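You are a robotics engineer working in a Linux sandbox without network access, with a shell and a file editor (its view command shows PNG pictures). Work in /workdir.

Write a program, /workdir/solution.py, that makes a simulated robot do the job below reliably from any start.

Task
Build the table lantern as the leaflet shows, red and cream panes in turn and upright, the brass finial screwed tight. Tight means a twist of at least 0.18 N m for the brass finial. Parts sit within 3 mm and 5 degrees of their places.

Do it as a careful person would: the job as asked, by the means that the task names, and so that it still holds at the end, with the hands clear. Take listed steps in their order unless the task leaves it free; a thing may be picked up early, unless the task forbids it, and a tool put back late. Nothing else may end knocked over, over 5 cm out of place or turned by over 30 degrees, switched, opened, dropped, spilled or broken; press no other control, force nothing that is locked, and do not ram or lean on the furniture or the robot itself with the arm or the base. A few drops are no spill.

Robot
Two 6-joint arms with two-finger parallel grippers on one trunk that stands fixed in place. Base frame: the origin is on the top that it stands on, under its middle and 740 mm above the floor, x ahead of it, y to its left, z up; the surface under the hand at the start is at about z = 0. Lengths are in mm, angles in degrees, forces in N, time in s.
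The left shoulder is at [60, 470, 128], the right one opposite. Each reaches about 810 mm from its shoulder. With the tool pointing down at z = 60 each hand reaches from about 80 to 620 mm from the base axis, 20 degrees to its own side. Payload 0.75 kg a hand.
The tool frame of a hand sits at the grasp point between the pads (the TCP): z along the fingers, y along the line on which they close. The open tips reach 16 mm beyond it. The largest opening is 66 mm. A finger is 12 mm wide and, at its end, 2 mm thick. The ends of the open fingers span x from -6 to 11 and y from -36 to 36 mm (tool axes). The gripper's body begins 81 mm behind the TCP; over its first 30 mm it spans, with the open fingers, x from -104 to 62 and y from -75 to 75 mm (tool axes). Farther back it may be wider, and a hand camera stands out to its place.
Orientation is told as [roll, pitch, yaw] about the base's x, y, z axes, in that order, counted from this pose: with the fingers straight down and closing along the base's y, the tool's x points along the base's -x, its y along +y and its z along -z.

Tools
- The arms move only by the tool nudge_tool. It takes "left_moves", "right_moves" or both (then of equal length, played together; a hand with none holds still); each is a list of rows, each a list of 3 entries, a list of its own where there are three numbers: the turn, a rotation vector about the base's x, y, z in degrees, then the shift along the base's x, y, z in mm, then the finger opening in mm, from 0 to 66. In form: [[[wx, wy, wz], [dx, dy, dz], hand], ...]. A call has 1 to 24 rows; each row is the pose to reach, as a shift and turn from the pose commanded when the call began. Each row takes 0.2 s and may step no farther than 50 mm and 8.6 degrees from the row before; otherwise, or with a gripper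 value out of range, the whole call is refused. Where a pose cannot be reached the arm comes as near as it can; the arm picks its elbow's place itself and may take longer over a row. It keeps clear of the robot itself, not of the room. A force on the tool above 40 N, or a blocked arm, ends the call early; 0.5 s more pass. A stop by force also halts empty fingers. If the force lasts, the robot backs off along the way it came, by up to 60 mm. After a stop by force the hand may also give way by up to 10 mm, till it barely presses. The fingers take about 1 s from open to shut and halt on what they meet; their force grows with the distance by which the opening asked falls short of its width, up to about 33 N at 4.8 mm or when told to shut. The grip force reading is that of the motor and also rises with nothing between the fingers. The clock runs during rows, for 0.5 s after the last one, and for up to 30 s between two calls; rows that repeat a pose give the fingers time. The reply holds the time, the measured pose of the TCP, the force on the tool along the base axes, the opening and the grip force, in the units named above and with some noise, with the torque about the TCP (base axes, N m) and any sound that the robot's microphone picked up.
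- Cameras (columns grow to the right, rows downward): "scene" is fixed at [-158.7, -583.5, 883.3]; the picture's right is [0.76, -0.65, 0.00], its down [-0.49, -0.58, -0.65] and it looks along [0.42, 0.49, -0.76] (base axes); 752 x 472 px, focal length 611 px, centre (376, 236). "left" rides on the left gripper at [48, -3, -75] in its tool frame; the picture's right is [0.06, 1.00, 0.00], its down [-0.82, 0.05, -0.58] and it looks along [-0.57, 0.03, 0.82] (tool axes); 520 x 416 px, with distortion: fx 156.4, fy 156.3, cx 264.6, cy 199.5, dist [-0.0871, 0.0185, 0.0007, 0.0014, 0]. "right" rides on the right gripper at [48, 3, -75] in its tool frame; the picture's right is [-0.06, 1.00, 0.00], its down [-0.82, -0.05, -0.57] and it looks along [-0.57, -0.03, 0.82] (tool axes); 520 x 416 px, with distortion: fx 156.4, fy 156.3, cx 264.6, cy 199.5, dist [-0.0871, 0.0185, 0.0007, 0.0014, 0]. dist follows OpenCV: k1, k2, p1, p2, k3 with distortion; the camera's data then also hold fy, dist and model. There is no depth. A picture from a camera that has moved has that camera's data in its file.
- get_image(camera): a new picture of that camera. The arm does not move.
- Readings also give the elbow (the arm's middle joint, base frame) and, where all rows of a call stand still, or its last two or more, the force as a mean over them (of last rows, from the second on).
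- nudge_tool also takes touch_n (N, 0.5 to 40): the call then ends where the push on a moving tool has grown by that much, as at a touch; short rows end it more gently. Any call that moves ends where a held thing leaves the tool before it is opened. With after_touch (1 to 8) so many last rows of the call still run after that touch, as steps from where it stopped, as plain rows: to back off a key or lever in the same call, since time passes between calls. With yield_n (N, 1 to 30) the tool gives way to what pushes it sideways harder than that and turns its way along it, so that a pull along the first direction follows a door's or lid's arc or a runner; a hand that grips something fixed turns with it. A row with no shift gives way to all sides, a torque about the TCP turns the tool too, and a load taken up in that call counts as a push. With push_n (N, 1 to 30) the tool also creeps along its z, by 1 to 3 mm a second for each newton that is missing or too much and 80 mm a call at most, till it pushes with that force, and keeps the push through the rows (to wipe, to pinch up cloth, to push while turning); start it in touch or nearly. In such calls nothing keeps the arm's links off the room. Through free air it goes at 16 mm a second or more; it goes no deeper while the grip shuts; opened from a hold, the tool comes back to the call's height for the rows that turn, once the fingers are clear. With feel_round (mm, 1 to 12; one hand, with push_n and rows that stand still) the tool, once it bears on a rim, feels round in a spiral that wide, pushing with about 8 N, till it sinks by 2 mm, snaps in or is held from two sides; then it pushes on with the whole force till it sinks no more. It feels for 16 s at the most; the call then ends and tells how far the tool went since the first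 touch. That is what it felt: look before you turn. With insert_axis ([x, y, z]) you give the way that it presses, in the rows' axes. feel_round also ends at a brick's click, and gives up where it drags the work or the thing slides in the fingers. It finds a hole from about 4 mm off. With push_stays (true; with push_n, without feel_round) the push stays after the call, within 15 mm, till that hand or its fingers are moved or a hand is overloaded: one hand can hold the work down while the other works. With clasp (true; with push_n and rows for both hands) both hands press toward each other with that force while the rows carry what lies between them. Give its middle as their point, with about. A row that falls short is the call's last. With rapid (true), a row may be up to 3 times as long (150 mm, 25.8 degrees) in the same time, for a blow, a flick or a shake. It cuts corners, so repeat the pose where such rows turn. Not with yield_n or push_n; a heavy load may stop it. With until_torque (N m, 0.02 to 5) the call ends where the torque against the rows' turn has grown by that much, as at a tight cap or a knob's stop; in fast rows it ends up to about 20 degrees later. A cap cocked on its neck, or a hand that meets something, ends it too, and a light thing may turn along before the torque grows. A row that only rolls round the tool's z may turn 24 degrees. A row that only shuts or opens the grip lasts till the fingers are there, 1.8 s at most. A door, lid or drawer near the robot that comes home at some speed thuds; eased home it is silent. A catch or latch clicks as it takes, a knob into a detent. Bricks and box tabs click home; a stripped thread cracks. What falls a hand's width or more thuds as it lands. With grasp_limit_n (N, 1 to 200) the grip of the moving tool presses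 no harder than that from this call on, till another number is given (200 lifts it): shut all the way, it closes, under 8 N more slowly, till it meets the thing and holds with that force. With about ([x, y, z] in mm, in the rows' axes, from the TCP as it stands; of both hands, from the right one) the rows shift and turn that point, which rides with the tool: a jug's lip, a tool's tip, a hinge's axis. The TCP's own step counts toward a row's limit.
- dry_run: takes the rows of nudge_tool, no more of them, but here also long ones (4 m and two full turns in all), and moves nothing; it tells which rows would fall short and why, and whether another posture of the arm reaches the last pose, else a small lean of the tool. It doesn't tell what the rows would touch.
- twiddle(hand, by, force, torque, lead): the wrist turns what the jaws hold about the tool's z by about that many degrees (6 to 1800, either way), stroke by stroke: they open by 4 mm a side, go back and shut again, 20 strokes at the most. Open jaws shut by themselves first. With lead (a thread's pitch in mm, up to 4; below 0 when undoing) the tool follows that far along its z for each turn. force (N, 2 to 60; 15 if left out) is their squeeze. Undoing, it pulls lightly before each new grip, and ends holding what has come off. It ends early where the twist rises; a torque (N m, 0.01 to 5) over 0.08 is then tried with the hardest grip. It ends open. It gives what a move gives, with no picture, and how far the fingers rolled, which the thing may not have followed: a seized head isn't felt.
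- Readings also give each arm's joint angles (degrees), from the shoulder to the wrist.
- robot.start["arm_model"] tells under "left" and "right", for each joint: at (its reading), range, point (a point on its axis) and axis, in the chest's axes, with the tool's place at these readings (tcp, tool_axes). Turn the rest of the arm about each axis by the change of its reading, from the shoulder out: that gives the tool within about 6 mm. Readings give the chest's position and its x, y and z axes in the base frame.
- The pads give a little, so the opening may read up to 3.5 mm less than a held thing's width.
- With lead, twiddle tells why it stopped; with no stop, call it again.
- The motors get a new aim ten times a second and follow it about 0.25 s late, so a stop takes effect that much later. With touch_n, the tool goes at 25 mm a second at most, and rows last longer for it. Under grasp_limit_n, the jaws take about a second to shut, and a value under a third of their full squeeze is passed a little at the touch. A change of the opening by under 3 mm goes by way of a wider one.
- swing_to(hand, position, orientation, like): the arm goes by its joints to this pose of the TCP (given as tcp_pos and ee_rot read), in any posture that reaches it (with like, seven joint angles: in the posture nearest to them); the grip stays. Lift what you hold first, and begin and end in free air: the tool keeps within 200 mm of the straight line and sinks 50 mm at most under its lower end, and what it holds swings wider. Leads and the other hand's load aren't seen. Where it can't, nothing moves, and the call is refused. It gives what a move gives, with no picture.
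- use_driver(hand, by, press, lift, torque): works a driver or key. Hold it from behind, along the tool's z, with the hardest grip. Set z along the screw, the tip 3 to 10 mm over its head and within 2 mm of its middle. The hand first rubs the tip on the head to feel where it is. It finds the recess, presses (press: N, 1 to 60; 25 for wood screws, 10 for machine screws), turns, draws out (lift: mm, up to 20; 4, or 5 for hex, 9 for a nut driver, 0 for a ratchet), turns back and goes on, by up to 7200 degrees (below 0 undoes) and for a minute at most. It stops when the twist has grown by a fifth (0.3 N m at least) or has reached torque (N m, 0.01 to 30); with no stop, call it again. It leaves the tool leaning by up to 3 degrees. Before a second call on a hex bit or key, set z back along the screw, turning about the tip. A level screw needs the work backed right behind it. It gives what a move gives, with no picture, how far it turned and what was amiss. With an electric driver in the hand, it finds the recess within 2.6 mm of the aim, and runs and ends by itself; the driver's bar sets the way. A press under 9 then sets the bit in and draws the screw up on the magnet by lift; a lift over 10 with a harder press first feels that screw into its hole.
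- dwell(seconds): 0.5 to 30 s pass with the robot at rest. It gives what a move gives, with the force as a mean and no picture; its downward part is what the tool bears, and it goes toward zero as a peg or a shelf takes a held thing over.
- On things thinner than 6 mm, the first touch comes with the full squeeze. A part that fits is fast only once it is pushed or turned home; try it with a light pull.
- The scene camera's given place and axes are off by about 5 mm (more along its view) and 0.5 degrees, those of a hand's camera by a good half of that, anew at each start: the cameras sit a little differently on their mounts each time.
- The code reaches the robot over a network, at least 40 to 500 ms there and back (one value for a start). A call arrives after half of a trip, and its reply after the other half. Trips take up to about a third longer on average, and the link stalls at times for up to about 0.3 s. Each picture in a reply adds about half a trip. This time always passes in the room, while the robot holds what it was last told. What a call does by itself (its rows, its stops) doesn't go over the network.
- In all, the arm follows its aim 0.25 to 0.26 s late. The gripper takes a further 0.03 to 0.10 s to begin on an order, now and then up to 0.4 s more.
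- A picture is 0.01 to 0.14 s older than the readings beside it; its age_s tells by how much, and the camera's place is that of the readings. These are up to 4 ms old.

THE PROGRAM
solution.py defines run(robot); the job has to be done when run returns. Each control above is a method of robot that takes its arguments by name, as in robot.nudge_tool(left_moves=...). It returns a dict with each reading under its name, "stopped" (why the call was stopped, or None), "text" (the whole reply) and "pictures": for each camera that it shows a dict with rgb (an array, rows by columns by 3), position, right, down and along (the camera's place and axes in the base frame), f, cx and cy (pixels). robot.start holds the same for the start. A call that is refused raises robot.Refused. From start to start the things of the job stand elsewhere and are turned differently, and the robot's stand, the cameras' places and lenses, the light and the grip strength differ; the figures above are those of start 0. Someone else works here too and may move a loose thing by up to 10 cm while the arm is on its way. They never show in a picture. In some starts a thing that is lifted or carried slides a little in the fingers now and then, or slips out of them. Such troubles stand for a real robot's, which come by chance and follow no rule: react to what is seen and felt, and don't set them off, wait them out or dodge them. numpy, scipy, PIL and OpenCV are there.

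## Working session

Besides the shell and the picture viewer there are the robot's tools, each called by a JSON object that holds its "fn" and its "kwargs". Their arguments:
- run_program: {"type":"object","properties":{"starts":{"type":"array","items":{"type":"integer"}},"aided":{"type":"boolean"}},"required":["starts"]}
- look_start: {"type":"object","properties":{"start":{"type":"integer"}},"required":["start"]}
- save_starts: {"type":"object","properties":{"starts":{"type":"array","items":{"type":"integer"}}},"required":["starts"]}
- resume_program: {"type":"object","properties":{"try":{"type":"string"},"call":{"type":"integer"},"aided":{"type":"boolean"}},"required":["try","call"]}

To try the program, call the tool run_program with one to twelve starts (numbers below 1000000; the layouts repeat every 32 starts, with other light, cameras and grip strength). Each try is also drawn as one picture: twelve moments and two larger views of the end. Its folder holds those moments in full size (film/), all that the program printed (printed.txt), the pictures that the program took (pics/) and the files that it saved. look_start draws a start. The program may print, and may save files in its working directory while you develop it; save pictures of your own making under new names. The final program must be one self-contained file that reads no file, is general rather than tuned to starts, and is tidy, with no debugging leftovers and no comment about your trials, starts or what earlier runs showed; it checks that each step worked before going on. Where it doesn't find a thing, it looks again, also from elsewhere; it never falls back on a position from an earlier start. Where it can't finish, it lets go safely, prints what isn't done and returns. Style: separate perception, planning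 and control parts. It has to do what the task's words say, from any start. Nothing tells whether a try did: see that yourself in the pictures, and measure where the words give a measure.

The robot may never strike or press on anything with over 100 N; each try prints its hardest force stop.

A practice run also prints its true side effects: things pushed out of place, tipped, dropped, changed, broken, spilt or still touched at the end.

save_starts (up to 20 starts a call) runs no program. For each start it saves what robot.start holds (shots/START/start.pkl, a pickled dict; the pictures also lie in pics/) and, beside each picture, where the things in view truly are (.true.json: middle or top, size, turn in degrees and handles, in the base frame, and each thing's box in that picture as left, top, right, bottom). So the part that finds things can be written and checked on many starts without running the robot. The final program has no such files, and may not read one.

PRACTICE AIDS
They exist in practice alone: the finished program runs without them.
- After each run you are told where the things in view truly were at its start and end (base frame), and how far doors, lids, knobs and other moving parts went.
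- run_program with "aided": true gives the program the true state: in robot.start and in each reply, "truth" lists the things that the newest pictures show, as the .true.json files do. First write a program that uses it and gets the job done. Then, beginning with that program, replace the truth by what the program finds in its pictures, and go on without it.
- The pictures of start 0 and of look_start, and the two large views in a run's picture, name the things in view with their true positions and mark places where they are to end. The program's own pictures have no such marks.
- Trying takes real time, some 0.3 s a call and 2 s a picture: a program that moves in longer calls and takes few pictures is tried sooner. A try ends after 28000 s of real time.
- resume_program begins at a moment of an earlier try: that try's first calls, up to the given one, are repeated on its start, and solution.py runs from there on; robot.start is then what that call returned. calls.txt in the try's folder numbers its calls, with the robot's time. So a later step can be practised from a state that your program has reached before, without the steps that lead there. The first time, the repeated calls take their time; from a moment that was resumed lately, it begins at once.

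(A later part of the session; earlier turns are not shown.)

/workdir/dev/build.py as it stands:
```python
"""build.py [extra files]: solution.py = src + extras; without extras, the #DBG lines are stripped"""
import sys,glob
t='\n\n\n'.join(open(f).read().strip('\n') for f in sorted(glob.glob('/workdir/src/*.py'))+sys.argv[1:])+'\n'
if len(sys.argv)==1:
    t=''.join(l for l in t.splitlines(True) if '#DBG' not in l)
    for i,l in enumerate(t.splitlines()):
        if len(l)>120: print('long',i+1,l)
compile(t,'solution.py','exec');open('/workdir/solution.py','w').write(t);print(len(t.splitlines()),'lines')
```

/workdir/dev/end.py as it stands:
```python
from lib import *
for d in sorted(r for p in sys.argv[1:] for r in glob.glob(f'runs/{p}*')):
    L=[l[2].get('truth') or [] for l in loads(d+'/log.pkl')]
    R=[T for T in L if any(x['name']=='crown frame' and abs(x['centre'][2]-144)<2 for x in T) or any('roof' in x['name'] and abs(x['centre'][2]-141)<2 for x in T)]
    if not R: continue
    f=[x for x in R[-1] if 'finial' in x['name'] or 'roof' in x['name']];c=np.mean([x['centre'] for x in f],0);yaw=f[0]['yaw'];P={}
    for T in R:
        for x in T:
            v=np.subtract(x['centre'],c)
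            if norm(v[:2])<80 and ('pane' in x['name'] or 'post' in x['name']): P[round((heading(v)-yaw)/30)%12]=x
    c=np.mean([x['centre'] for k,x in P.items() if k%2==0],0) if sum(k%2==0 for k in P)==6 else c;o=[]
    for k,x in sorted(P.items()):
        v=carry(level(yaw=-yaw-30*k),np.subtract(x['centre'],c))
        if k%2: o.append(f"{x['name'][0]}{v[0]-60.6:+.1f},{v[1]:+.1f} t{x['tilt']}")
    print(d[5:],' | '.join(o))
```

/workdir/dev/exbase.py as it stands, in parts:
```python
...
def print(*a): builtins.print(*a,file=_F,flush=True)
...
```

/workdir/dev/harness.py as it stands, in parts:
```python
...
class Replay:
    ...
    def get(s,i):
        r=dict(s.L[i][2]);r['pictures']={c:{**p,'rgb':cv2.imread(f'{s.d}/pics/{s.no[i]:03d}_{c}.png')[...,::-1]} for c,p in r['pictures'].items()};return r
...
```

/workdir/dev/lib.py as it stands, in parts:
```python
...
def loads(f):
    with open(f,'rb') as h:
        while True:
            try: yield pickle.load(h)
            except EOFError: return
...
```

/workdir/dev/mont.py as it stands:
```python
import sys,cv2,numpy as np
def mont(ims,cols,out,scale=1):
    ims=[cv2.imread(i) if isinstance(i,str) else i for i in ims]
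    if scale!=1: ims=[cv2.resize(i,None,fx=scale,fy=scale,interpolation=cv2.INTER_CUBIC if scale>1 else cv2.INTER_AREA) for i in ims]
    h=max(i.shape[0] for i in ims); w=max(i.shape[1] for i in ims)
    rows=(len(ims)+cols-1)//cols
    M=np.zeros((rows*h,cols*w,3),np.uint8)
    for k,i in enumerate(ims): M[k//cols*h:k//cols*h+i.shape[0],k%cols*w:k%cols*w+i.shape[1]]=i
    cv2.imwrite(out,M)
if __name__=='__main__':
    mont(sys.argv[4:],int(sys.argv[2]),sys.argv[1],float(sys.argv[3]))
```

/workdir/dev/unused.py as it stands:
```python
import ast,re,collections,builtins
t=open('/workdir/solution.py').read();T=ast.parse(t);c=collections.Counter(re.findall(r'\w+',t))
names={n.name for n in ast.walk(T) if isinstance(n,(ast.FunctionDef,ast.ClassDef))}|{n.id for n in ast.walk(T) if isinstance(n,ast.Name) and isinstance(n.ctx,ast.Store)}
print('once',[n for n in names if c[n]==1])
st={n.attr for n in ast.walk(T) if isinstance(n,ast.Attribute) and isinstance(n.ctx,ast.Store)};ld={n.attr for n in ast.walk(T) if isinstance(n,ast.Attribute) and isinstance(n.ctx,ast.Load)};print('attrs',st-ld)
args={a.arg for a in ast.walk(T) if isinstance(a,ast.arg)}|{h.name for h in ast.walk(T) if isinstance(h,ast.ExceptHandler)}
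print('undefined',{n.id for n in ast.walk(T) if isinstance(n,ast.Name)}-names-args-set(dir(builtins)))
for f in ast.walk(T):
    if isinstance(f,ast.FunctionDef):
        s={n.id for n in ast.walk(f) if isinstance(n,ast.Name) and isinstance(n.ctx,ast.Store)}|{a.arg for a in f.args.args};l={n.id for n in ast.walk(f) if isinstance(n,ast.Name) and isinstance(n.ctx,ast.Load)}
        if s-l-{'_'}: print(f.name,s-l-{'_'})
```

{"fn": "run_program", "kwargs": {"starts": [160,192,224,172,174,178,179,183,184,166], "aided": true}}

```text
start 160: the program ran to its end; ended at 1118 s after 618 calls; force stops 0; side effects: none; picture: runs/028_start160/film.png
truly, at the start (base frame, mm): battery candle middle [169.0, 194.0, 28.0], turned 91.0 degrees; amber shade middle [385.0, -36.0, 33.0], turned 94.0 degrees; lantern post middle [78.0, 360.0, 63.0], turned 94.0 degrees; red pane middle [49.0, -209.0, 58.0], turned -62.0 degrees; lantern post middle [81.0, 315.0, 63.0], turned 94.0 degrees; cream pane middle [81.0, -270.0, 58.0], turned -62.0 degrees; lantern post middle [84.0, 270.0, 63.0], turned 94.0 degrees; red pane middle [95.0, -184.0, 58.0], turned -62.0 degrees; lantern post middle [128.0, 363.0, 63.0], turned 94.0 degrees; cream pane middle [127.0, -246.0, 58.0], turned -62.0 degrees; lantern post middle [131.0, 318.0, 63.0], turned 94.0 degrees; red pane middle [141.0, -160.0, 58.0], turned -62.0 degrees; lantern post middle [134.0, 274.0, 63.0], turned 94.0 degrees; cream pane middle [173.0, -222.0, 58.0], turned -62.0 degrees; crown frame middle [342.0, 363.0, 29.0], turned -133.0 degrees; green roof middle [432.0, -192.0, 21.0], turned -92.0 degrees
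truly, at the end (base frame, mm): lantern post middle [219.0, -96.0, 67.0], turned 101.0 degrees; lantern post middle [287.0, -82.0, 67.0], turned 92.0 degrees; cream pane middle [298.0, -49.0, 62.0], turned -109.0 degrees; lantern post middle [309.0, -16.0, 67.0], turned 120.0 degrees; red pane middle [253.0, -90.0, 62.0], turned -169.0 degrees; lantern post middle [172.0, -44.0, 67.0], turned -26.0 degrees; cream pane middle [195.0, -70.0, 62.0], turned -49.0 degrees; lantern post middle [195.0, 22.0, 67.0], turned 111.0 degrees; red pane middle [186.0, -11.0, 62.0], turned -108.0 degrees; green roof middle [240.0, -30.0, 141.0], turned -108.0 degrees; brass finial middle [241.0, -30.0, 181.0], turned -176.0 degrees; post rack middle [106.0, 320.0, 10.0], turned -86.0 degrees; pane rack middle [111.0, -215.0, 10.0], turned -62.0 degrees
The lantern is built.

start 192: the program ran to its end; ended at 1231 s after 650 calls; force stops 0; side effects: none; picture: runs/028_start192/film.png
truly, at the start (base frame, mm): battery candle middle [169.0, 194.0, 28.0], turned 91.0 degrees; amber shade middle [385.0, -36.0, 33.0], turned 94.0 degrees; lantern post middle [78.0, 360.0, 63.0], turned 94.0 degrees; red pane middle [49.0, -209.0, 58.0], turned -62.0 degrees; lantern post middle [81.0, 315.0, 63.0], turned 94.0 degrees; cream pane middle [81.0, -270.0, 58.0], turned -62.0 degrees; lantern post middle [84.0, 270.0, 63.0], turned 94.0 degrees; red pane middle [95.0, -184.0, 58.0], turned -62.0 degrees; lantern post middle [128.0, 363.0, 63.0], turned 94.0 degrees; cream pane middle [127.0, -246.0, 58.0], turned -62.0 degrees; lantern post middle [131.0, 318.0, 63.0], turned 94.0 degrees; red pane middle [141.0, -160.0, 58.0], turned -62.0 degrees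; lantern post middle [134.0, 274.0, 63.0], turned 94.0 degrees; cream pane middle [173.0, -222.0, 58.0], turned -62.0 degrees; crown frame middle [342.0, 363.0, 29.0], turned -133.0 degrees; green roof middle [432.0, -192.0, 21.0], turned -92.0 degrees
truly, at the end (base frame, mm): battery candle middle [241.0, -30.0, 52.0], turned -139.0 degrees; amber shade middle [241.0, -30.0, 57.0], turned 119.0 degrees; lantern post middle [218.0, -96.0, 67.0], turned 98.0 degrees; red pane middle [288.0, 9.0, 62.0], turned -49.0 degrees; lantern post middle [287.0, -83.0, 67.0], turned 98.0 degrees; cream pane middle [297.0, -50.0, 62.0], turned -109.0 degrees; lantern post middle [265.0, 36.0, 67.0], turned 99.0 degrees; red pane middle [252.0, -90.0, 62.0], turned -170.0 degrees; lantern post middle [173.0, -43.0, 67.0], turned 12.0 degrees; cream pane middle [197.0, -68.0, 62.0], turned -49.0 degrees; lantern post middle [310.0, -17.0, 67.0], turned 58.0 degrees; lantern post middle [196.0, 23.0, 67.0], turned 81.0 degrees; crown frame middle [241.0, -30.0, 144.0], turned -169.0 degrees; green roof middle [241.0, -30.0, 141.0], turned -109.0 degrees; brass finial middle [241.0, -30.0, 181.0], turned -58.0 degrees; post rack middle [106.0, 317.0, 10.0], turned -86.0 degrees
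The lantern is built.

start 224: the program ran to its end; ended at 1345 s after 758 calls; force stops 0; side effects: none; picture: runs/028_start224/film.png
truly, at the start (base frame, mm): battery candle middle [169.0, 194.0, 28.0], turned 91.0 degrees; amber shade middle [385.0, -36.0, 33.0], turned 94.0 degrees; lantern post middle [78.0, 360.0, 63.0], turned 94.0 degrees; red pane middle [49.0, -209.0, 58.0], turned -62.0 degrees; lantern post middle [81.0, 315.0, 63.0], turned 94.0 degrees; cream pane middle [81.0, -270.0, 58.0], turned -62.0 degrees; lantern post middle [84.0, 270.0, 63.0], turned 94.0 degrees; red pane middle [95.0, -184.0, 58.0], turned -62.0 degrees; lantern post middle [128.0, 363.0, 63.0], turned 94.0 degrees; cream pane middle [127.0, -246.0, 58.0], turned -62.0 degrees; lantern post middle [131.0, 318.0, 63.0], turned 94.0 degrees; red pane middle [141.0, -160.0, 58.0], turned -62.0 degrees; lantern post middle [134.0, 274.0, 63.0], turned 94.0 degrees; cream pane middle [173.0, -222.0, 58.0], turned -62.0 degrees; crown frame middle [342.0, 363.0, 29.0], turned -133.0 degrees; green roof middle [432.0, -192.0, 21.0], turned -92.0 degrees
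truly, at the end (base frame, mm): battery candle middle [244.0, -32.0, 52.0], turned -138.0 degrees; amber shade middle [244.0, -31.0, 57.0], turned 119.0 degrees; lantern post middle [221.0, -98.0, 67.0], turned 89.0 degrees; red pane middle [255.0, -89.0, 62.0], turned -169.0 degrees; lantern post middle [313.0, -18.0, 67.0], turned 107.0 degrees; cream pane middle [301.0, -51.0, 62.0], turned -109.0 degrees; lantern post middle [198.0, 21.0, 67.0], turned 87.0 degrees; red pane middle [290.0, 8.0, 62.0], turned -49.0 degrees; lantern post middle [290.0, -84.0, 67.0], turned 176.0 degrees; cream pane middle [200.0, -70.0, 62.0], turned -49.0 degrees; lantern post middle [175.0, -45.0, 67.0], turned 24.0 degrees; red pane middle [189.0, -13.0, 62.0], turned -109.0 degrees; lantern post middle [267.0, 34.0, 67.0], turned 29.0 degrees; crown frame middle [244.0, -31.0, 144.0], turned -169.0 degrees; green roof middle [243.0, -31.0, 141.0], turned -109.0 degrees; brass finial middle [244.0, -31.0, 181.0], turned -60.0 degrees
The lantern is built.

start 172: the program ran to its end; ended at 1241 s after 691 calls; force stops 0; side effects: none; picture: runs/028_start172/film.png
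truly, at the start (base frame, mm): battery candle middle [285.0, -16.0, 28.0], turned -66.0 degrees; amber shade middle [221.0, 290.0, 33.0], turned 11.0 degrees; lantern post middle [198.0, 476.0, 63.0], turned 73.0 degrees; red pane middle [183.0, -112.0, 58.0], turned -93.0 degrees; lantern post middle [185.0, 433.0, 63.0], turned 73.0 degrees; cream pane middle [180.0, -182.0, 58.0], turned -93.0 degrees; lantern post middle [172.0, 390.0, 63.0], turned 73.0 degrees; red pane middle [235.0, -115.0, 58.0], turned -93.0 degrees; lantern post middle [246.0, 461.0, 63.0], turned 73.0 degrees; cream pane middle [232.0, -185.0, 58.0], turned -93.0 degrees; lantern post middle [233.0, 418.0, 63.0], turned 73.0 degrees; red pane middle [287.0, -117.0, 58.0], turned -93.0 degrees; lantern post middle [220.0, 375.0, 63.0], turned 73.0 degrees; cream pane middle [284.0, -187.0, 58.0], turned -93.0 degrees; crown frame middle [457.0, 380.0, 29.0], turned -138.0 degrees; green roof middle [471.0, -108.0, 21.0], turned -89.0 degrees
truly, at the end (base frame, mm): lantern post middle [281.0, 8.0, 67.0], turned 22.0 degrees; lantern post middle [227.0, -37.0, 67.0], turned 19.0 degrees; lantern post middle [149.0, 56.0, 67.0], turned 28.0 degrees; red pane middle [254.0, -15.0, 62.0], turned -140.0 degrees; lantern post middle [161.0, -13.0, 67.0], turned 19.0 degrees; red pane middle [156.0, 22.0, 62.0], turned -80.0 degrees; cream pane middle [194.0, -25.0, 62.0], turned -20.0 degrees; green roof middle [215.0, 32.0, 141.0], turned -81.0 degrees; brass finial middle [215.0, 32.0, 181.0], turned -30.0 degrees; post rack middle [206.0, 426.0, 10.0], turned -107.0 degrees; pane rack middle [234.0, -150.0, 10.0], turned -92.0 degrees
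The lantern is built.

start 174: the program ran to its end; ended at 1164 s after 598 calls; force stops 0; side effects: none; picture: runs/028_start174/film.png
truly, at the start (base frame, mm): battery candle middle [143.0, 126.0, 28.0], turned -19.0 degrees; amber shade middle [516.0, 113.0, 33.0], turned -157.0 degrees; lantern post middle [210.0, 489.0, 63.0], turned 67.0 degrees; red pane middle [204.0, -72.0, 58.0], turned -112.0 degrees; lantern post middle [192.0, 448.0, 63.0], turned 67.0 degrees; cream pane middle [177.0, -137.0, 58.0], turned -112.0 degrees; lantern post middle [174.0, 406.0, 63.0], turned 67.0 degrees; red pane middle [252.0, -92.0, 58.0], turned -112.0 degrees; lantern post middle [256.0, 469.0, 63.0], turned 67.0 degrees; cream pane middle [225.0, -157.0, 58.0], turned -112.0 degrees; lantern post middle [238.0, 428.0, 63.0], turned 67.0 degrees; red pane middle [300.0, -112.0, 58.0], turned -112.0 degrees; lantern post middle [220.0, 386.0, 63.0], turned 67.0 degrees; cream pane middle [273.0, -177.0, 58.0], turned -112.0 degrees; crown frame middle [482.0, 415.0, 29.0], turned 81.0 degrees; green roof middle [453.0, -218.0, 21.0], turned -104.0 degrees
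truly, at the end (base frame, mm): lantern post middle [335.0, 69.0, 67.0], turned 34.0 degrees; lantern post middle [240.0, -7.0, 67.0], turned -43.0 degrees; red pane middle [322.0, 37.0, 62.0], turned -111.0 degrees; lantern post middle [310.0, 4.0, 67.0], turned -37.0 degrees; lantern post middle [196.0, 47.0, 67.0], turned 24.0 degrees; red pane middle [218.0, 20.0, 62.0], turned -51.0 degrees; cream pane middle [275.0, -2.0, 62.0], turned -171.0 degrees; green roof middle [266.0, 58.0, 141.0], turned -51.0 degrees; brass finial middle [265.0, 58.0, 181.0], turned 83.0 degrees; post rack middle [214.0, 438.0, 10.0], turned -113.0 degrees; pane rack middle [237.0, -126.0, 10.0], turned -113.0 degrees
The lantern is built.

start 178: the program ran to its end; ended at 1179 s after 673 calls; force stops 0; side effects: none; picture: runs/028_start178/film.png
truly, at the start (base frame, mm): battery candle middle [82.0, 217.0, 28.0], turned 155.0 degrees; amber shade middle [389.0, 44.0, 33.0], turned 67.0 degrees; lantern post middle [179.0, 425.0, 63.0], turned 98.0 degrees; red pane middle [112.0, -29.0, 58.0], turned -86.0 degrees; lantern post middle [185.0, 380.0, 63.0], turned 98.0 degrees; cream pane middle [118.0, -99.0, 58.0], turned -86.0 degrees; lantern post middle [192.0, 336.0, 63.0], turned 98.0 degrees; red pane middle [164.0, -25.0, 58.0], turned -86.0 degrees; lantern post middle [228.0, 432.0, 63.0], turned 98.0 degrees; cream pane middle [169.0, -95.0, 58.0], turned -86.0 degrees; lantern post middle [235.0, 388.0, 63.0], turned 98.0 degrees; red pane middle [216.0, -21.0, 58.0], turned -86.0 degrees; lantern post middle [241.0, 343.0, 63.0], turned 98.0 degrees; cream pane middle [221.0, -91.0, 58.0], turned -86.0 degrees; crown frame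 middle [436.0, 508.0, 29.0], turned -100.0 degrees; green roof middle [391.0, -172.0, 21.0], turned 77.0 degrees
truly, at the end (base frame, mm): lantern post middle [223.0, 66.0, 67.0], turned 34.0 degrees; lantern post middle [154.0, 55.0, 67.0], turned 50.0 degrees; red pane middle [132.0, 82.0, 62.0], turned -51.0 degrees; lantern post middle [110.0, 109.0, 67.0], turned 95.0 degrees; cream pane middle [189.0, 60.0, 62.0], turned -171.0 degrees; green roof middle [179.0, 120.0, 141.0], turned 130.0 degrees; brass finial middle [179.0, 120.0, 181.0], turned 152.0 degrees; post rack middle [209.0, 385.0, 10.0], turned -81.0 degrees; lantern base middle [179.0, 120.0, 16.0], turned -50.0 degrees
The lantern is built.

start 179: the program ran to its end; ended at 1106 s after 642 calls; force stops 0; side effects: none; picture: runs/028_start179/film.png
truly, at the start (base frame, mm): battery candle middle [29.0, 182.0, 28.0], turned -167.0 degrees; amber shade middle [71.0, -175.0, 33.0], turned -51.0 degrees; lantern post middle [170.0, 407.0, 63.0], turned 83.0 degrees; red pane middle [192.0, -155.0, 58.0], turned -91.0 degrees; lantern post middle [165.0, 363.0, 63.0], turned 83.0 degrees; cream pane middle [191.0, -225.0, 58.0], turned -91.0 degrees; lantern post middle [159.0, 318.0, 63.0], turned 83.0 degrees; red pane middle [244.0, -156.0, 58.0], turned -91.0 degrees; lantern post middle [220.0, 402.0, 63.0], turned 83.0 degrees; cream pane middle [243.0, -226.0, 58.0], turned -91.0 degrees; lantern post middle [214.0, 357.0, 63.0], turned 83.0 degrees; red pane middle [296.0, -157.0, 58.0], turned -91.0 degrees; lantern post middle [209.0, 312.0, 63.0], turned 83.0 degrees; cream pane middle [295.0, -227.0, 58.0], turned -91.0 degrees; crown frame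 middle [410.0, 423.0, 29.0], turned 104.0 degrees; green roof middle [439.0, -205.0, 21.0], turned -95.0 degrees
truly, at the end (base frame, mm): lantern post middle [248.0, -64.0, 67.0], turned 21.0 degrees; lantern post middle [274.0, 1.0, 67.0], turned 108.0 degrees; lantern post middle [160.0, 45.0, 67.0], turned 91.0 degrees; red pane middle [261.0, -32.0, 62.0], turned -112.0 degrees; lantern post middle [179.0, -75.0, 67.0], turned 11.0 degrees; cream pane middle [213.0, -68.0, 62.0], turned -171.0 degrees; lantern post middle [135.0, -20.0, 67.0], turned 49.0 degrees; red pane middle [157.0, -47.0, 62.0], turned -52.0 degrees; cream pane middle [148.0, 13.0, 62.0], turned -111.0 degrees; green roof middle [205.0, -9.0, 141.0], turned -111.0 degrees; brass finial middle [204.0, -9.0, 181.0], turned 132.0 degrees; post rack middle [189.0, 361.0, 10.0], turned -97.0 degrees; pane rack middle [243.0, -191.0, 10.0], turned -91.0 degrees
The lantern is built.

start 183: the program ran to its end; ended at 1374 s after 664 calls; force stops 0; side effects: none; picture: runs/028_start183/film.png
truly, at the start (base frame, mm): battery candle middle [169.0, 263.0, 28.0], turned 85.0 degrees; amber shade middle [303.0, -26.0, 33.0], turned 149.0 degrees; lantern post middle [185.0, 429.0, 63.0], turned 121.0 degrees; red pane middle [187.0, -195.0, 58.0], turned -64.0 degrees; lantern post middle [208.0, 390.0, 63.0], turned 121.0 degrees; cream pane middle [218.0, -258.0, 58.0], turned -64.0 degrees; lantern post middle [232.0, 352.0, 63.0], turned 121.0 degrees; red pane middle [234.0, -172.0, 58.0], turned -64.0 degrees; lantern post middle [228.0, 455.0, 63.0], turned 121.0 degrees; cream pane middle [265.0, -235.0, 58.0], turned -64.0 degrees; lantern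 post middle [251.0, 416.0, 63.0], turned 121.0 degrees; red pane middle [281.0, -149.0, 58.0], turned -64.0 degrees; lantern post middle [275.0, 378.0, 63.0], turned 121.0 degrees; cream pane middle [312.0, -212.0, 58.0], turned -64.0 degrees; crown frame middle [445.0, 457.0, 29.0], turned 162.0 degrees; green roof middle [469.0, -101.0, 21.0], turned -85.0 degrees
truly, at the end (base frame, mm): lantern post middle [188.0, -77.0, 67.0], turned 54.0 degrees; red pane middle [223.0, -71.0, 62.0], turned -170.0 degrees; lantern post middle [257.0, -65.0, 67.0], turned 70.0 degrees; cream pane middle [267.0, -32.0, 62.0], turned -110.0 degrees; lantern post middle [281.0, 1.0, 67.0], turned 71.0 degrees; cream pane middle [166.0, -51.0, 62.0], turned -50.0 degrees; lantern post middle [143.0, -24.0, 67.0], turned 37.0 degrees; green roof middle [212.0, -12.0, 141.0], turned -50.0 degrees; brass finial middle [212.0, -12.0, 181.0], turned -115.0 degrees; post rack middle [229.0, 405.0, 10.0], turned -59.0 degrees; pane rack middle [249.0, -204.0, 10.0], turned -64.0 degrees
The lantern is built.

start 184: the program ran to its end; ended at 1562 s after 718 calls; force stops 0; side effects: none; picture: runs/028_start184/film.png
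truly, at the start (base frame, mm): battery candle middle [245.0, -69.0, 28.0], turned -14.0 degrees; amber shade middle [454.0, 32.0, 33.0], turned -37.0 degrees; lantern post middle [174.0, 426.0, 63.0], turned 89.0 degrees; red pane middle [176.0, -185.0, 58.0], turned -92.0 degrees; lantern post middle [173.0, 381.0, 63.0], turned 89.0 degrees; cream pane middle [174.0, -255.0, 58.0], turned -92.0 degrees; lantern post middle [173.0, 336.0, 63.0], turned 89.0 degrees; red pane middle [228.0, -187.0, 58.0], turned -92.0 degrees; lantern post middle [224.0, 426.0, 63.0], turned 89.0 degrees; cream pane middle [226.0, -257.0, 58.0], turned -92.0 degrees; lantern post middle [223.0, 381.0, 63.0], turned 89.0 degrees; red pane middle [280.0, -189.0, 58.0], turned -92.0 degrees; lantern post middle [223.0, 336.0, 63.0], turned 89.0 degrees; cream pane middle [278.0, -259.0, 58.0], turned -92.0 degrees; crown frame middle [385.0, 384.0, 29.0], turned -95.0 degrees; green roof middle [439.0, -168.0, 21.0], turned -85.0 degrees
truly, at the end (base frame, mm): battery candle middle [205.0, -17.0, 52.0], turned -19.0 degrees; amber shade middle [205.0, -17.0, 57.0], turned -42.0 degrees; lantern post middle [274.0, -6.0, 67.0], turned 81.0 degrees; red pane middle [250.0, 20.0, 62.0], turned -50.0 degrees; lantern post middle [181.0, -83.0, 67.0], turned 52.0 degrees; cream pane middle [262.0, -39.0, 62.0], turned -111.0 degrees; lantern post middle [160.0, 37.0, 67.0], turned 96.0 degrees; red pane middle [215.0, -77.0, 62.0], turned -170.0 degrees; lantern post middle [250.0, -71.0, 67.0], turned 17.0 degrees; cream pane middle [158.0, -56.0, 62.0], turned -50.0 degrees; lantern post middle [136.0, -29.0, 67.0], turned 51.0 degrees; red pane middle [150.0, 4.0, 62.0], turned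 -110.0 degrees; lantern post middle [229.0, 48.0, 67.0], turned 39.0 degrees; crown frame middle [205.0, -17.0, 144.0], turned -171.0 degrees; green roof middle [205.0, -17.0, 141.0], turned -111.0 degrees; brass finial middle [205.0, -17.0, 181.0], turned 178.0 degrees
The lantern is built.

start 166: the program ran to its end; ended at 1229 s after 674 calls; force stops 0; side effects: none; picture: runs/028_start166/film.png
truly, at the start (base frame, mm): battery candle middle [319.0, -154.0, 28.0], turned 154.0 degrees; amber shade middle [41.0, -245.0, 33.0], turned 98.0 degrees; lantern post middle [129.0, 331.0, 63.0], turned 69.0 degrees; red pane middle [144.0, -147.0, 58.0], turned -95.0 degrees; lantern post middle [113.0, 289.0, 63.0], turned 69.0 degrees; cream pane middle [138.0, -217.0, 58.0], turned -95.0 degrees; lantern post middle [97.0, 247.0, 63.0], turned 69.0 degrees; red pane middle [196.0, -152.0, 58.0], turned -95.0 degrees; lantern post middle [176.0, 314.0, 63.0], turned 69.0 degrees; cream pane middle [190.0, -222.0, 58.0], turned -95.0 degrees; lantern post middle [160.0, 271.0, 63.0], turned 69.0 degrees; red pane middle [247.0, -156.0, 58.0], turned -95.0 degrees; lantern post middle [144.0, 229.0, 63.0], turned 69.0 degrees; cream pane middle [241.0, -226.0, 58.0], turned -95.0 degrees; crown frame middle [442.0, 288.0, 29.0], turned -15.0 degrees; green roof middle [475.0, -190.0, 21.0], turned -90.0 degrees
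truly, at the end (base frame, mm): battery candle middle [212.0, 9.0, 52.0], turned 49.0 degrees; amber shade middle [211.0, 8.0, 57.0], turned 84.0 degrees; lantern post middle [245.0, -52.0, 67.0], turned 76.0 degrees; lantern post middle [175.0, -51.0, 67.0], turned 61.0 degrees; cream pane middle [264.0, 38.0, 62.0], turned -61.0 degrees; lantern post middle [178.0, 70.0, 67.0], turned 108.0 degrees; red pane middle [263.0, -23.0, 62.0], turned -121.0 degrees; lantern post middle [142.0, 10.0, 67.0], turned -1.0 degrees; cream pane middle [210.0, -52.0, 62.0], turned 179.0 degrees; lantern post middle [248.0, 69.0, 67.0], turned 40.0 degrees; red pane middle [160.0, -19.0, 62.0], turned -61.0 degrees; lantern post middle [281.0, 8.0, 67.0], turned 149.0 degrees; cream pane middle [160.0, 40.0, 62.0], turned -121.0 degrees; crown frame middle [211.0, 9.0, 144.0], turned -61.0 degrees; green roof middle [212.0, 9.0, 141.0], turned -61.0 degrees; brass finial middle [211.0, 9.0, 181.0], turned -55.0 degrees
The lantern is built.
```

```bash
cd /workdir; cat dev/tri.sh; bash dev/tri.sh 028 | cut -c1-190; python dev/end.py 028
```

```text
cd /workdir; grep -E "TROUBLE|STOPPED|TEXT|FOUND AGAIN|TIGHTEN|SOUND|Traceback" runs/$1*/out.txt | grep -v "torque grew\|stopped short" | sed 's/runs...._start//; s/.out.txt//; s/; the commanded.*//' | cut -c1-170
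160:#501 t890 TROUBLE the finial is not where it was
160:#514 t922 FOUND AGAIN finial [123.55 102.49]
160:#609 t1100 TIGHTEN [0.   0.1  0.18 0.33] 24.4
166:#665 t1211 TIGHTEN [0.   0.05 0.09 0.14 0.15 0.21 0.26 0.26] 25.0
172:#75 t170 TROUBLE the finial is not where it was
172:#85 t192 FOUND AGAIN finial [165.01  46.97]
172:#682 t1227 TIGHTEN [0.   0.09 0.14 0.14 0.1  0.2  0.23 0.27 0.29] 24.6
174:#590 t1150 TIGHTEN [0.   0.1  0.23 0.3 ] 24.4
178:#452 t793 TROUBLE the crown frame has left the fingers
178:#464 t816 FOUND AGAIN crown frame [434.88 510.75]
178:#662 t1163 TIGHTEN [0.   0.13 0.11 0.12 0.08 0.18 0.23 0.29] 24.3
179:#634 t1093 TIGHTEN [0.   0.08 0.25 0.3 ] 24.3
183:#534 t1094 TROUBLE the finial is not where it was
183:#543 t1114 FOUND AGAIN finial [469.22 103.15]
183:#656 t1358 TIGHTEN [0.   0.07 0.1  0.17 0.1  0.19 0.31] 24.5
184:#709 t1541 TIGHTEN [0.   0.1  0.07 0.14 0.14 0.3 ] 24.4
192:#501 t949 TROUBLE the roof has left the fingers
192:#502 t950 STOPPED stopped in row 1 (right hand): the held thing left the tool
192:#641 t1212 TIGHTEN [0.   0.09 0.1  0.27 0.38] 24.5
224:#372 t685 SOUND post [-11.54  -1.78   0.4 ]
224:#747 t1325 TIGHTEN [0.   0.08 0.14 0.28 0.3 ] 24.4
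028_start160 r+0.6,-0.7 t0 | c+0.7,-1.1 t0 | r+0.3,-1.1 t0 | c-0.4,-0.5 t0 | r-2.4,-1.1 t3 | c+0.3,-1.1 t0
028_start166 r+0.0,-0.9 t0 | c-0.6,-0.1 t0 | r-0.6,-0.5 t0 | c-0.5,-0.0 t0 | r-2.0,-0.5 t3 | c+0.4,-0.4 t0
028_start172 r+0.0,+0.2 t0 | c-2.4,+0.9 t3 | r-2.0,+0.7 t3 | c+2.1,+2.8 t3 | r-1.1,+0.7 t2 | c+0.0,+1.1 t0
028_start174 r+2.2,+0.5 t2 | c+1.1,+0.2 t2 | r+0.1,-0.3 t0 | c+0.7,-0.1 t0 | r-0.0,-0.2 t0 | c+0.2,+0.3 t0
028_start178 c-1.8,-0.6 t2 | r+0.0,-0.8 t0 | c+0.6,-0.6 t0 | r+0.3,-0.6 t0 | c-0.4,-1.4 t0 | r-0.1,-0.5 t0
028_start179 c-1.4,-0.4 t2 | r+0.5,-0.6 t0 | c+0.2,-1.0 t0 | r+1.6,-0.6 t2 | c-0.1,-0.9 t0 | r-0.3,-0.5 t0
028_start183 c+0.1,-0.1 t0 | r-0.2,+0.4 t0 | c-1.6,-0.3 t2 | r-0.1,+0.5 t0 | c+0.2,+0.9 t0 | r+0.4,+1.4 t0
028_start184 r-0.1,+0.5 t0 | c+0.4,+0.2 t0 | r-2.1,+0.7 t3 | c-0.4,+0.6 t0 | r-1.6,-0.2 t2 | c+0.3,+0.5 t0
028_start192 r+0.3,-1.1 t0 | c-1.6,-0.8 t2 | r+0.1,-1.1 t0 | c-1.7,-0.8 t2 | r+0.3,-0.2 t0 | c-2.1,-0.5 t3
028_start224 r-2.2,-0.1 t3 | c-0.4,+0.3 t0 | r+0.1,-0.2 t0 | c-1.9,-0.2 t2 | r-2.5,+0.3 t3 | c-2.2,+0.1 t3
```

```bash
cd /workdir; for d in runs/028*; do echo -n "${d: -3}: "; grep -h " ease" $d/out.txt | awk '{printf "%s ", $4}'; grep -A12 TIGHTEN $d/out.txt | grep TRUE | head -1 | awk '{printf "| yaw %s", $12}'; grep -A1 "INSPECT finial" $d/out.txt | tail -1 | awk '{print " ->", $12}'; done; cat > dev/t.py <<'E'
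from lib import *
L=[l[2].get('truth') or [] for l in loads('/workdir/runs/028_start172/log.pkl')]
for n in list(range(670,len(L))):
    print(n,[(t['name'][0],t['centre'][:2],t['tilt']) for t in L[n] if 'cream' in t['name']])
E
cd dev; python t.py; grep -n "SOUND" -B60 ../runs/028_start224/out.txt | grep "ADD\|GRASP\|TAP\|TRUE\|SOUND\|fingers" | cut -c1-170
```

```text
160: -0.0 | yaw 177.0 -> -176.0
166: -0.04 | yaw -61.0 -> -0.06
172: 0.02 -0.01 | yaw -37.0 -> -30.0
174: -0.01 | yaw 77.0 -> 83.0
178: 0.02 0.03 0.01 -0.06 | yaw 146.0 -> 152.0
179: -0.02 | yaw 126.0 -> 132.0
183: -0.02 | yaw -123.0 -> -115.0
184: -0.04 | yaw 173.0 -> 178.0
192: -0.01 | yaw -109.0 -> -0.
224: 0.01 0.0 -0.03 | yaw -109.0 -> 0.03
670 [('c', [272.0, 42.0], 3), ('c', [194.0, -25.0], 0)]
671 [('c', [272.0, 42.0], 3), ('c', [194.0, -25.0], 0)]
672 [('c', [272.0, 42.0], 3), ('c', [194.0, -25.0], 0)]
673 [('c', [272.0, 42.0], 3), ('c', [194.0, -25.0], 0)]
674 [('c', [272.0, 42.0], 3), ('c', [194.0, -25.0], 0)]
675 [('c', [272.0, 42.0], 3), ('c', [194.0, -25.0], 0)]
676 [('c', [272.0, 42.0], 3), ('c', [193.0, -25.0], 1)]
677 [('c', [272.0, 41.0], 3), ('c', [192.0, -26.0], 2)]
678 [('c', [272.0, 41.0], 3), ('c', [192.0, -26.0], 2)]
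679 [('c', [272.0, 41.0], 4), ('c', [192.0, -26.0], 2)]
680 [('c', [272.0, 40.0], 4), ('c', [192.0, -26.0], 3)]
681 [('c', [272.0, 40.0], 4), ('c', [191.0, -25.0], 3)]
682 [('c', [272.0, 40.0], 4), ('c', [191.0, -25.0], 4)]
683 [('c', [272.0, 40.0], 4), ('c', [191.0, -26.0], 3)]
684 [('c', [272.0, 42.0], 3), ('c', [193.0, -25.0], 1)]
685 [('c', [272.0, 42.0], 3), ('c', [193.0, -25.0], 1)]
686 [('c', [272.0, 42.0], 3), ('c', [194.0, -25.0], 0)]
687 [('c', [272.0, 42.0], 3), ('c', [194.0, -25.0], 0)]
688 [('c', [272.0, 42.0], 3), ('c', [194.0, -25.0], 0)]
689 [('c', [272.0, 42.0], 3), ('c', [194.0, -25.0], 0)]
690 [('c', [272.0, 42.0], 3), ('c', [194.0, -25.0], 0)]
691 [('c', [272.0, 42.0], 3), ('c', [194.0, -25.0], 0)]
417-#326 t595 TAP post [0. 0.] [ 0.96  1.29 16.55] [ 0.08  0.24  0.14  0.84  1.66 13.63]
418-#326 t595   TRUE [224.0, -100.0, 81.0] [24.0, 138.0] tilt 3 yaw 101.0 mine [228.31 -97.1   81.26] 101.12
429-#336 t612 TAP post [0. 0.] [-0.08  2.25 13.57] [-0.56 -0.04  0.03  0.06 -0.15 13.55]
430-#336 t612   TRUE [222.0, -101.0, 81.0] [24.0, 138.0] tilt 3 yaw 101.0 mine [227.31 -98.2   81.23] 101.07
437-#341 t620 TAP post [-0.25  1.28] [-0.22  1.3  16.93] [ 0.12  0.1   0.06 -0.36  1.98 13.49]
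438-#341 t620   TRUE [222.0, -99.0, 81.0] [24.0, 138.0] tilt 3 yaw 101.0 mine [227.08 -96.67  81.1 ] 101.09
448-#349 t634 TAP post [ 0.25 -1.28] [ 0.86 -2.12 18.59] [-0.56  0.06  0.14  0.88 -2.54 13.69]
449-#349 t634   TRUE [223.0, -103.0, 81.0] [24.0, 138.0] tilt 3 yaw 102.0 mine [ 228.27 -100.47   81.2 ] 101.15
452-#356 t652 fingers 0.46 [-0.01  0.02  0.01  1.62 -0.28 -1.51]
454-#356 t652   TRUE [235.0, 63.0, 218.0] [161.0, 275.0] tilt 2 yaw -180.0 mine [239.91  61.42 219.97] 179.85
473:#372 t685 SOUND post [-11.54  -1.78   0.4 ]
```

```bash
cd /workdir; python dev/build.py; python dev/unused.py; cp solution.py dev/clean_029.py
```

```text
1988 lines
once ['__len__']
attrs set()
undefined {'cv2', 'dataclass', 'itertools', 'np', 'contextlib', 'functools'}
_refit_held {'self'}
rise {'self'}
```

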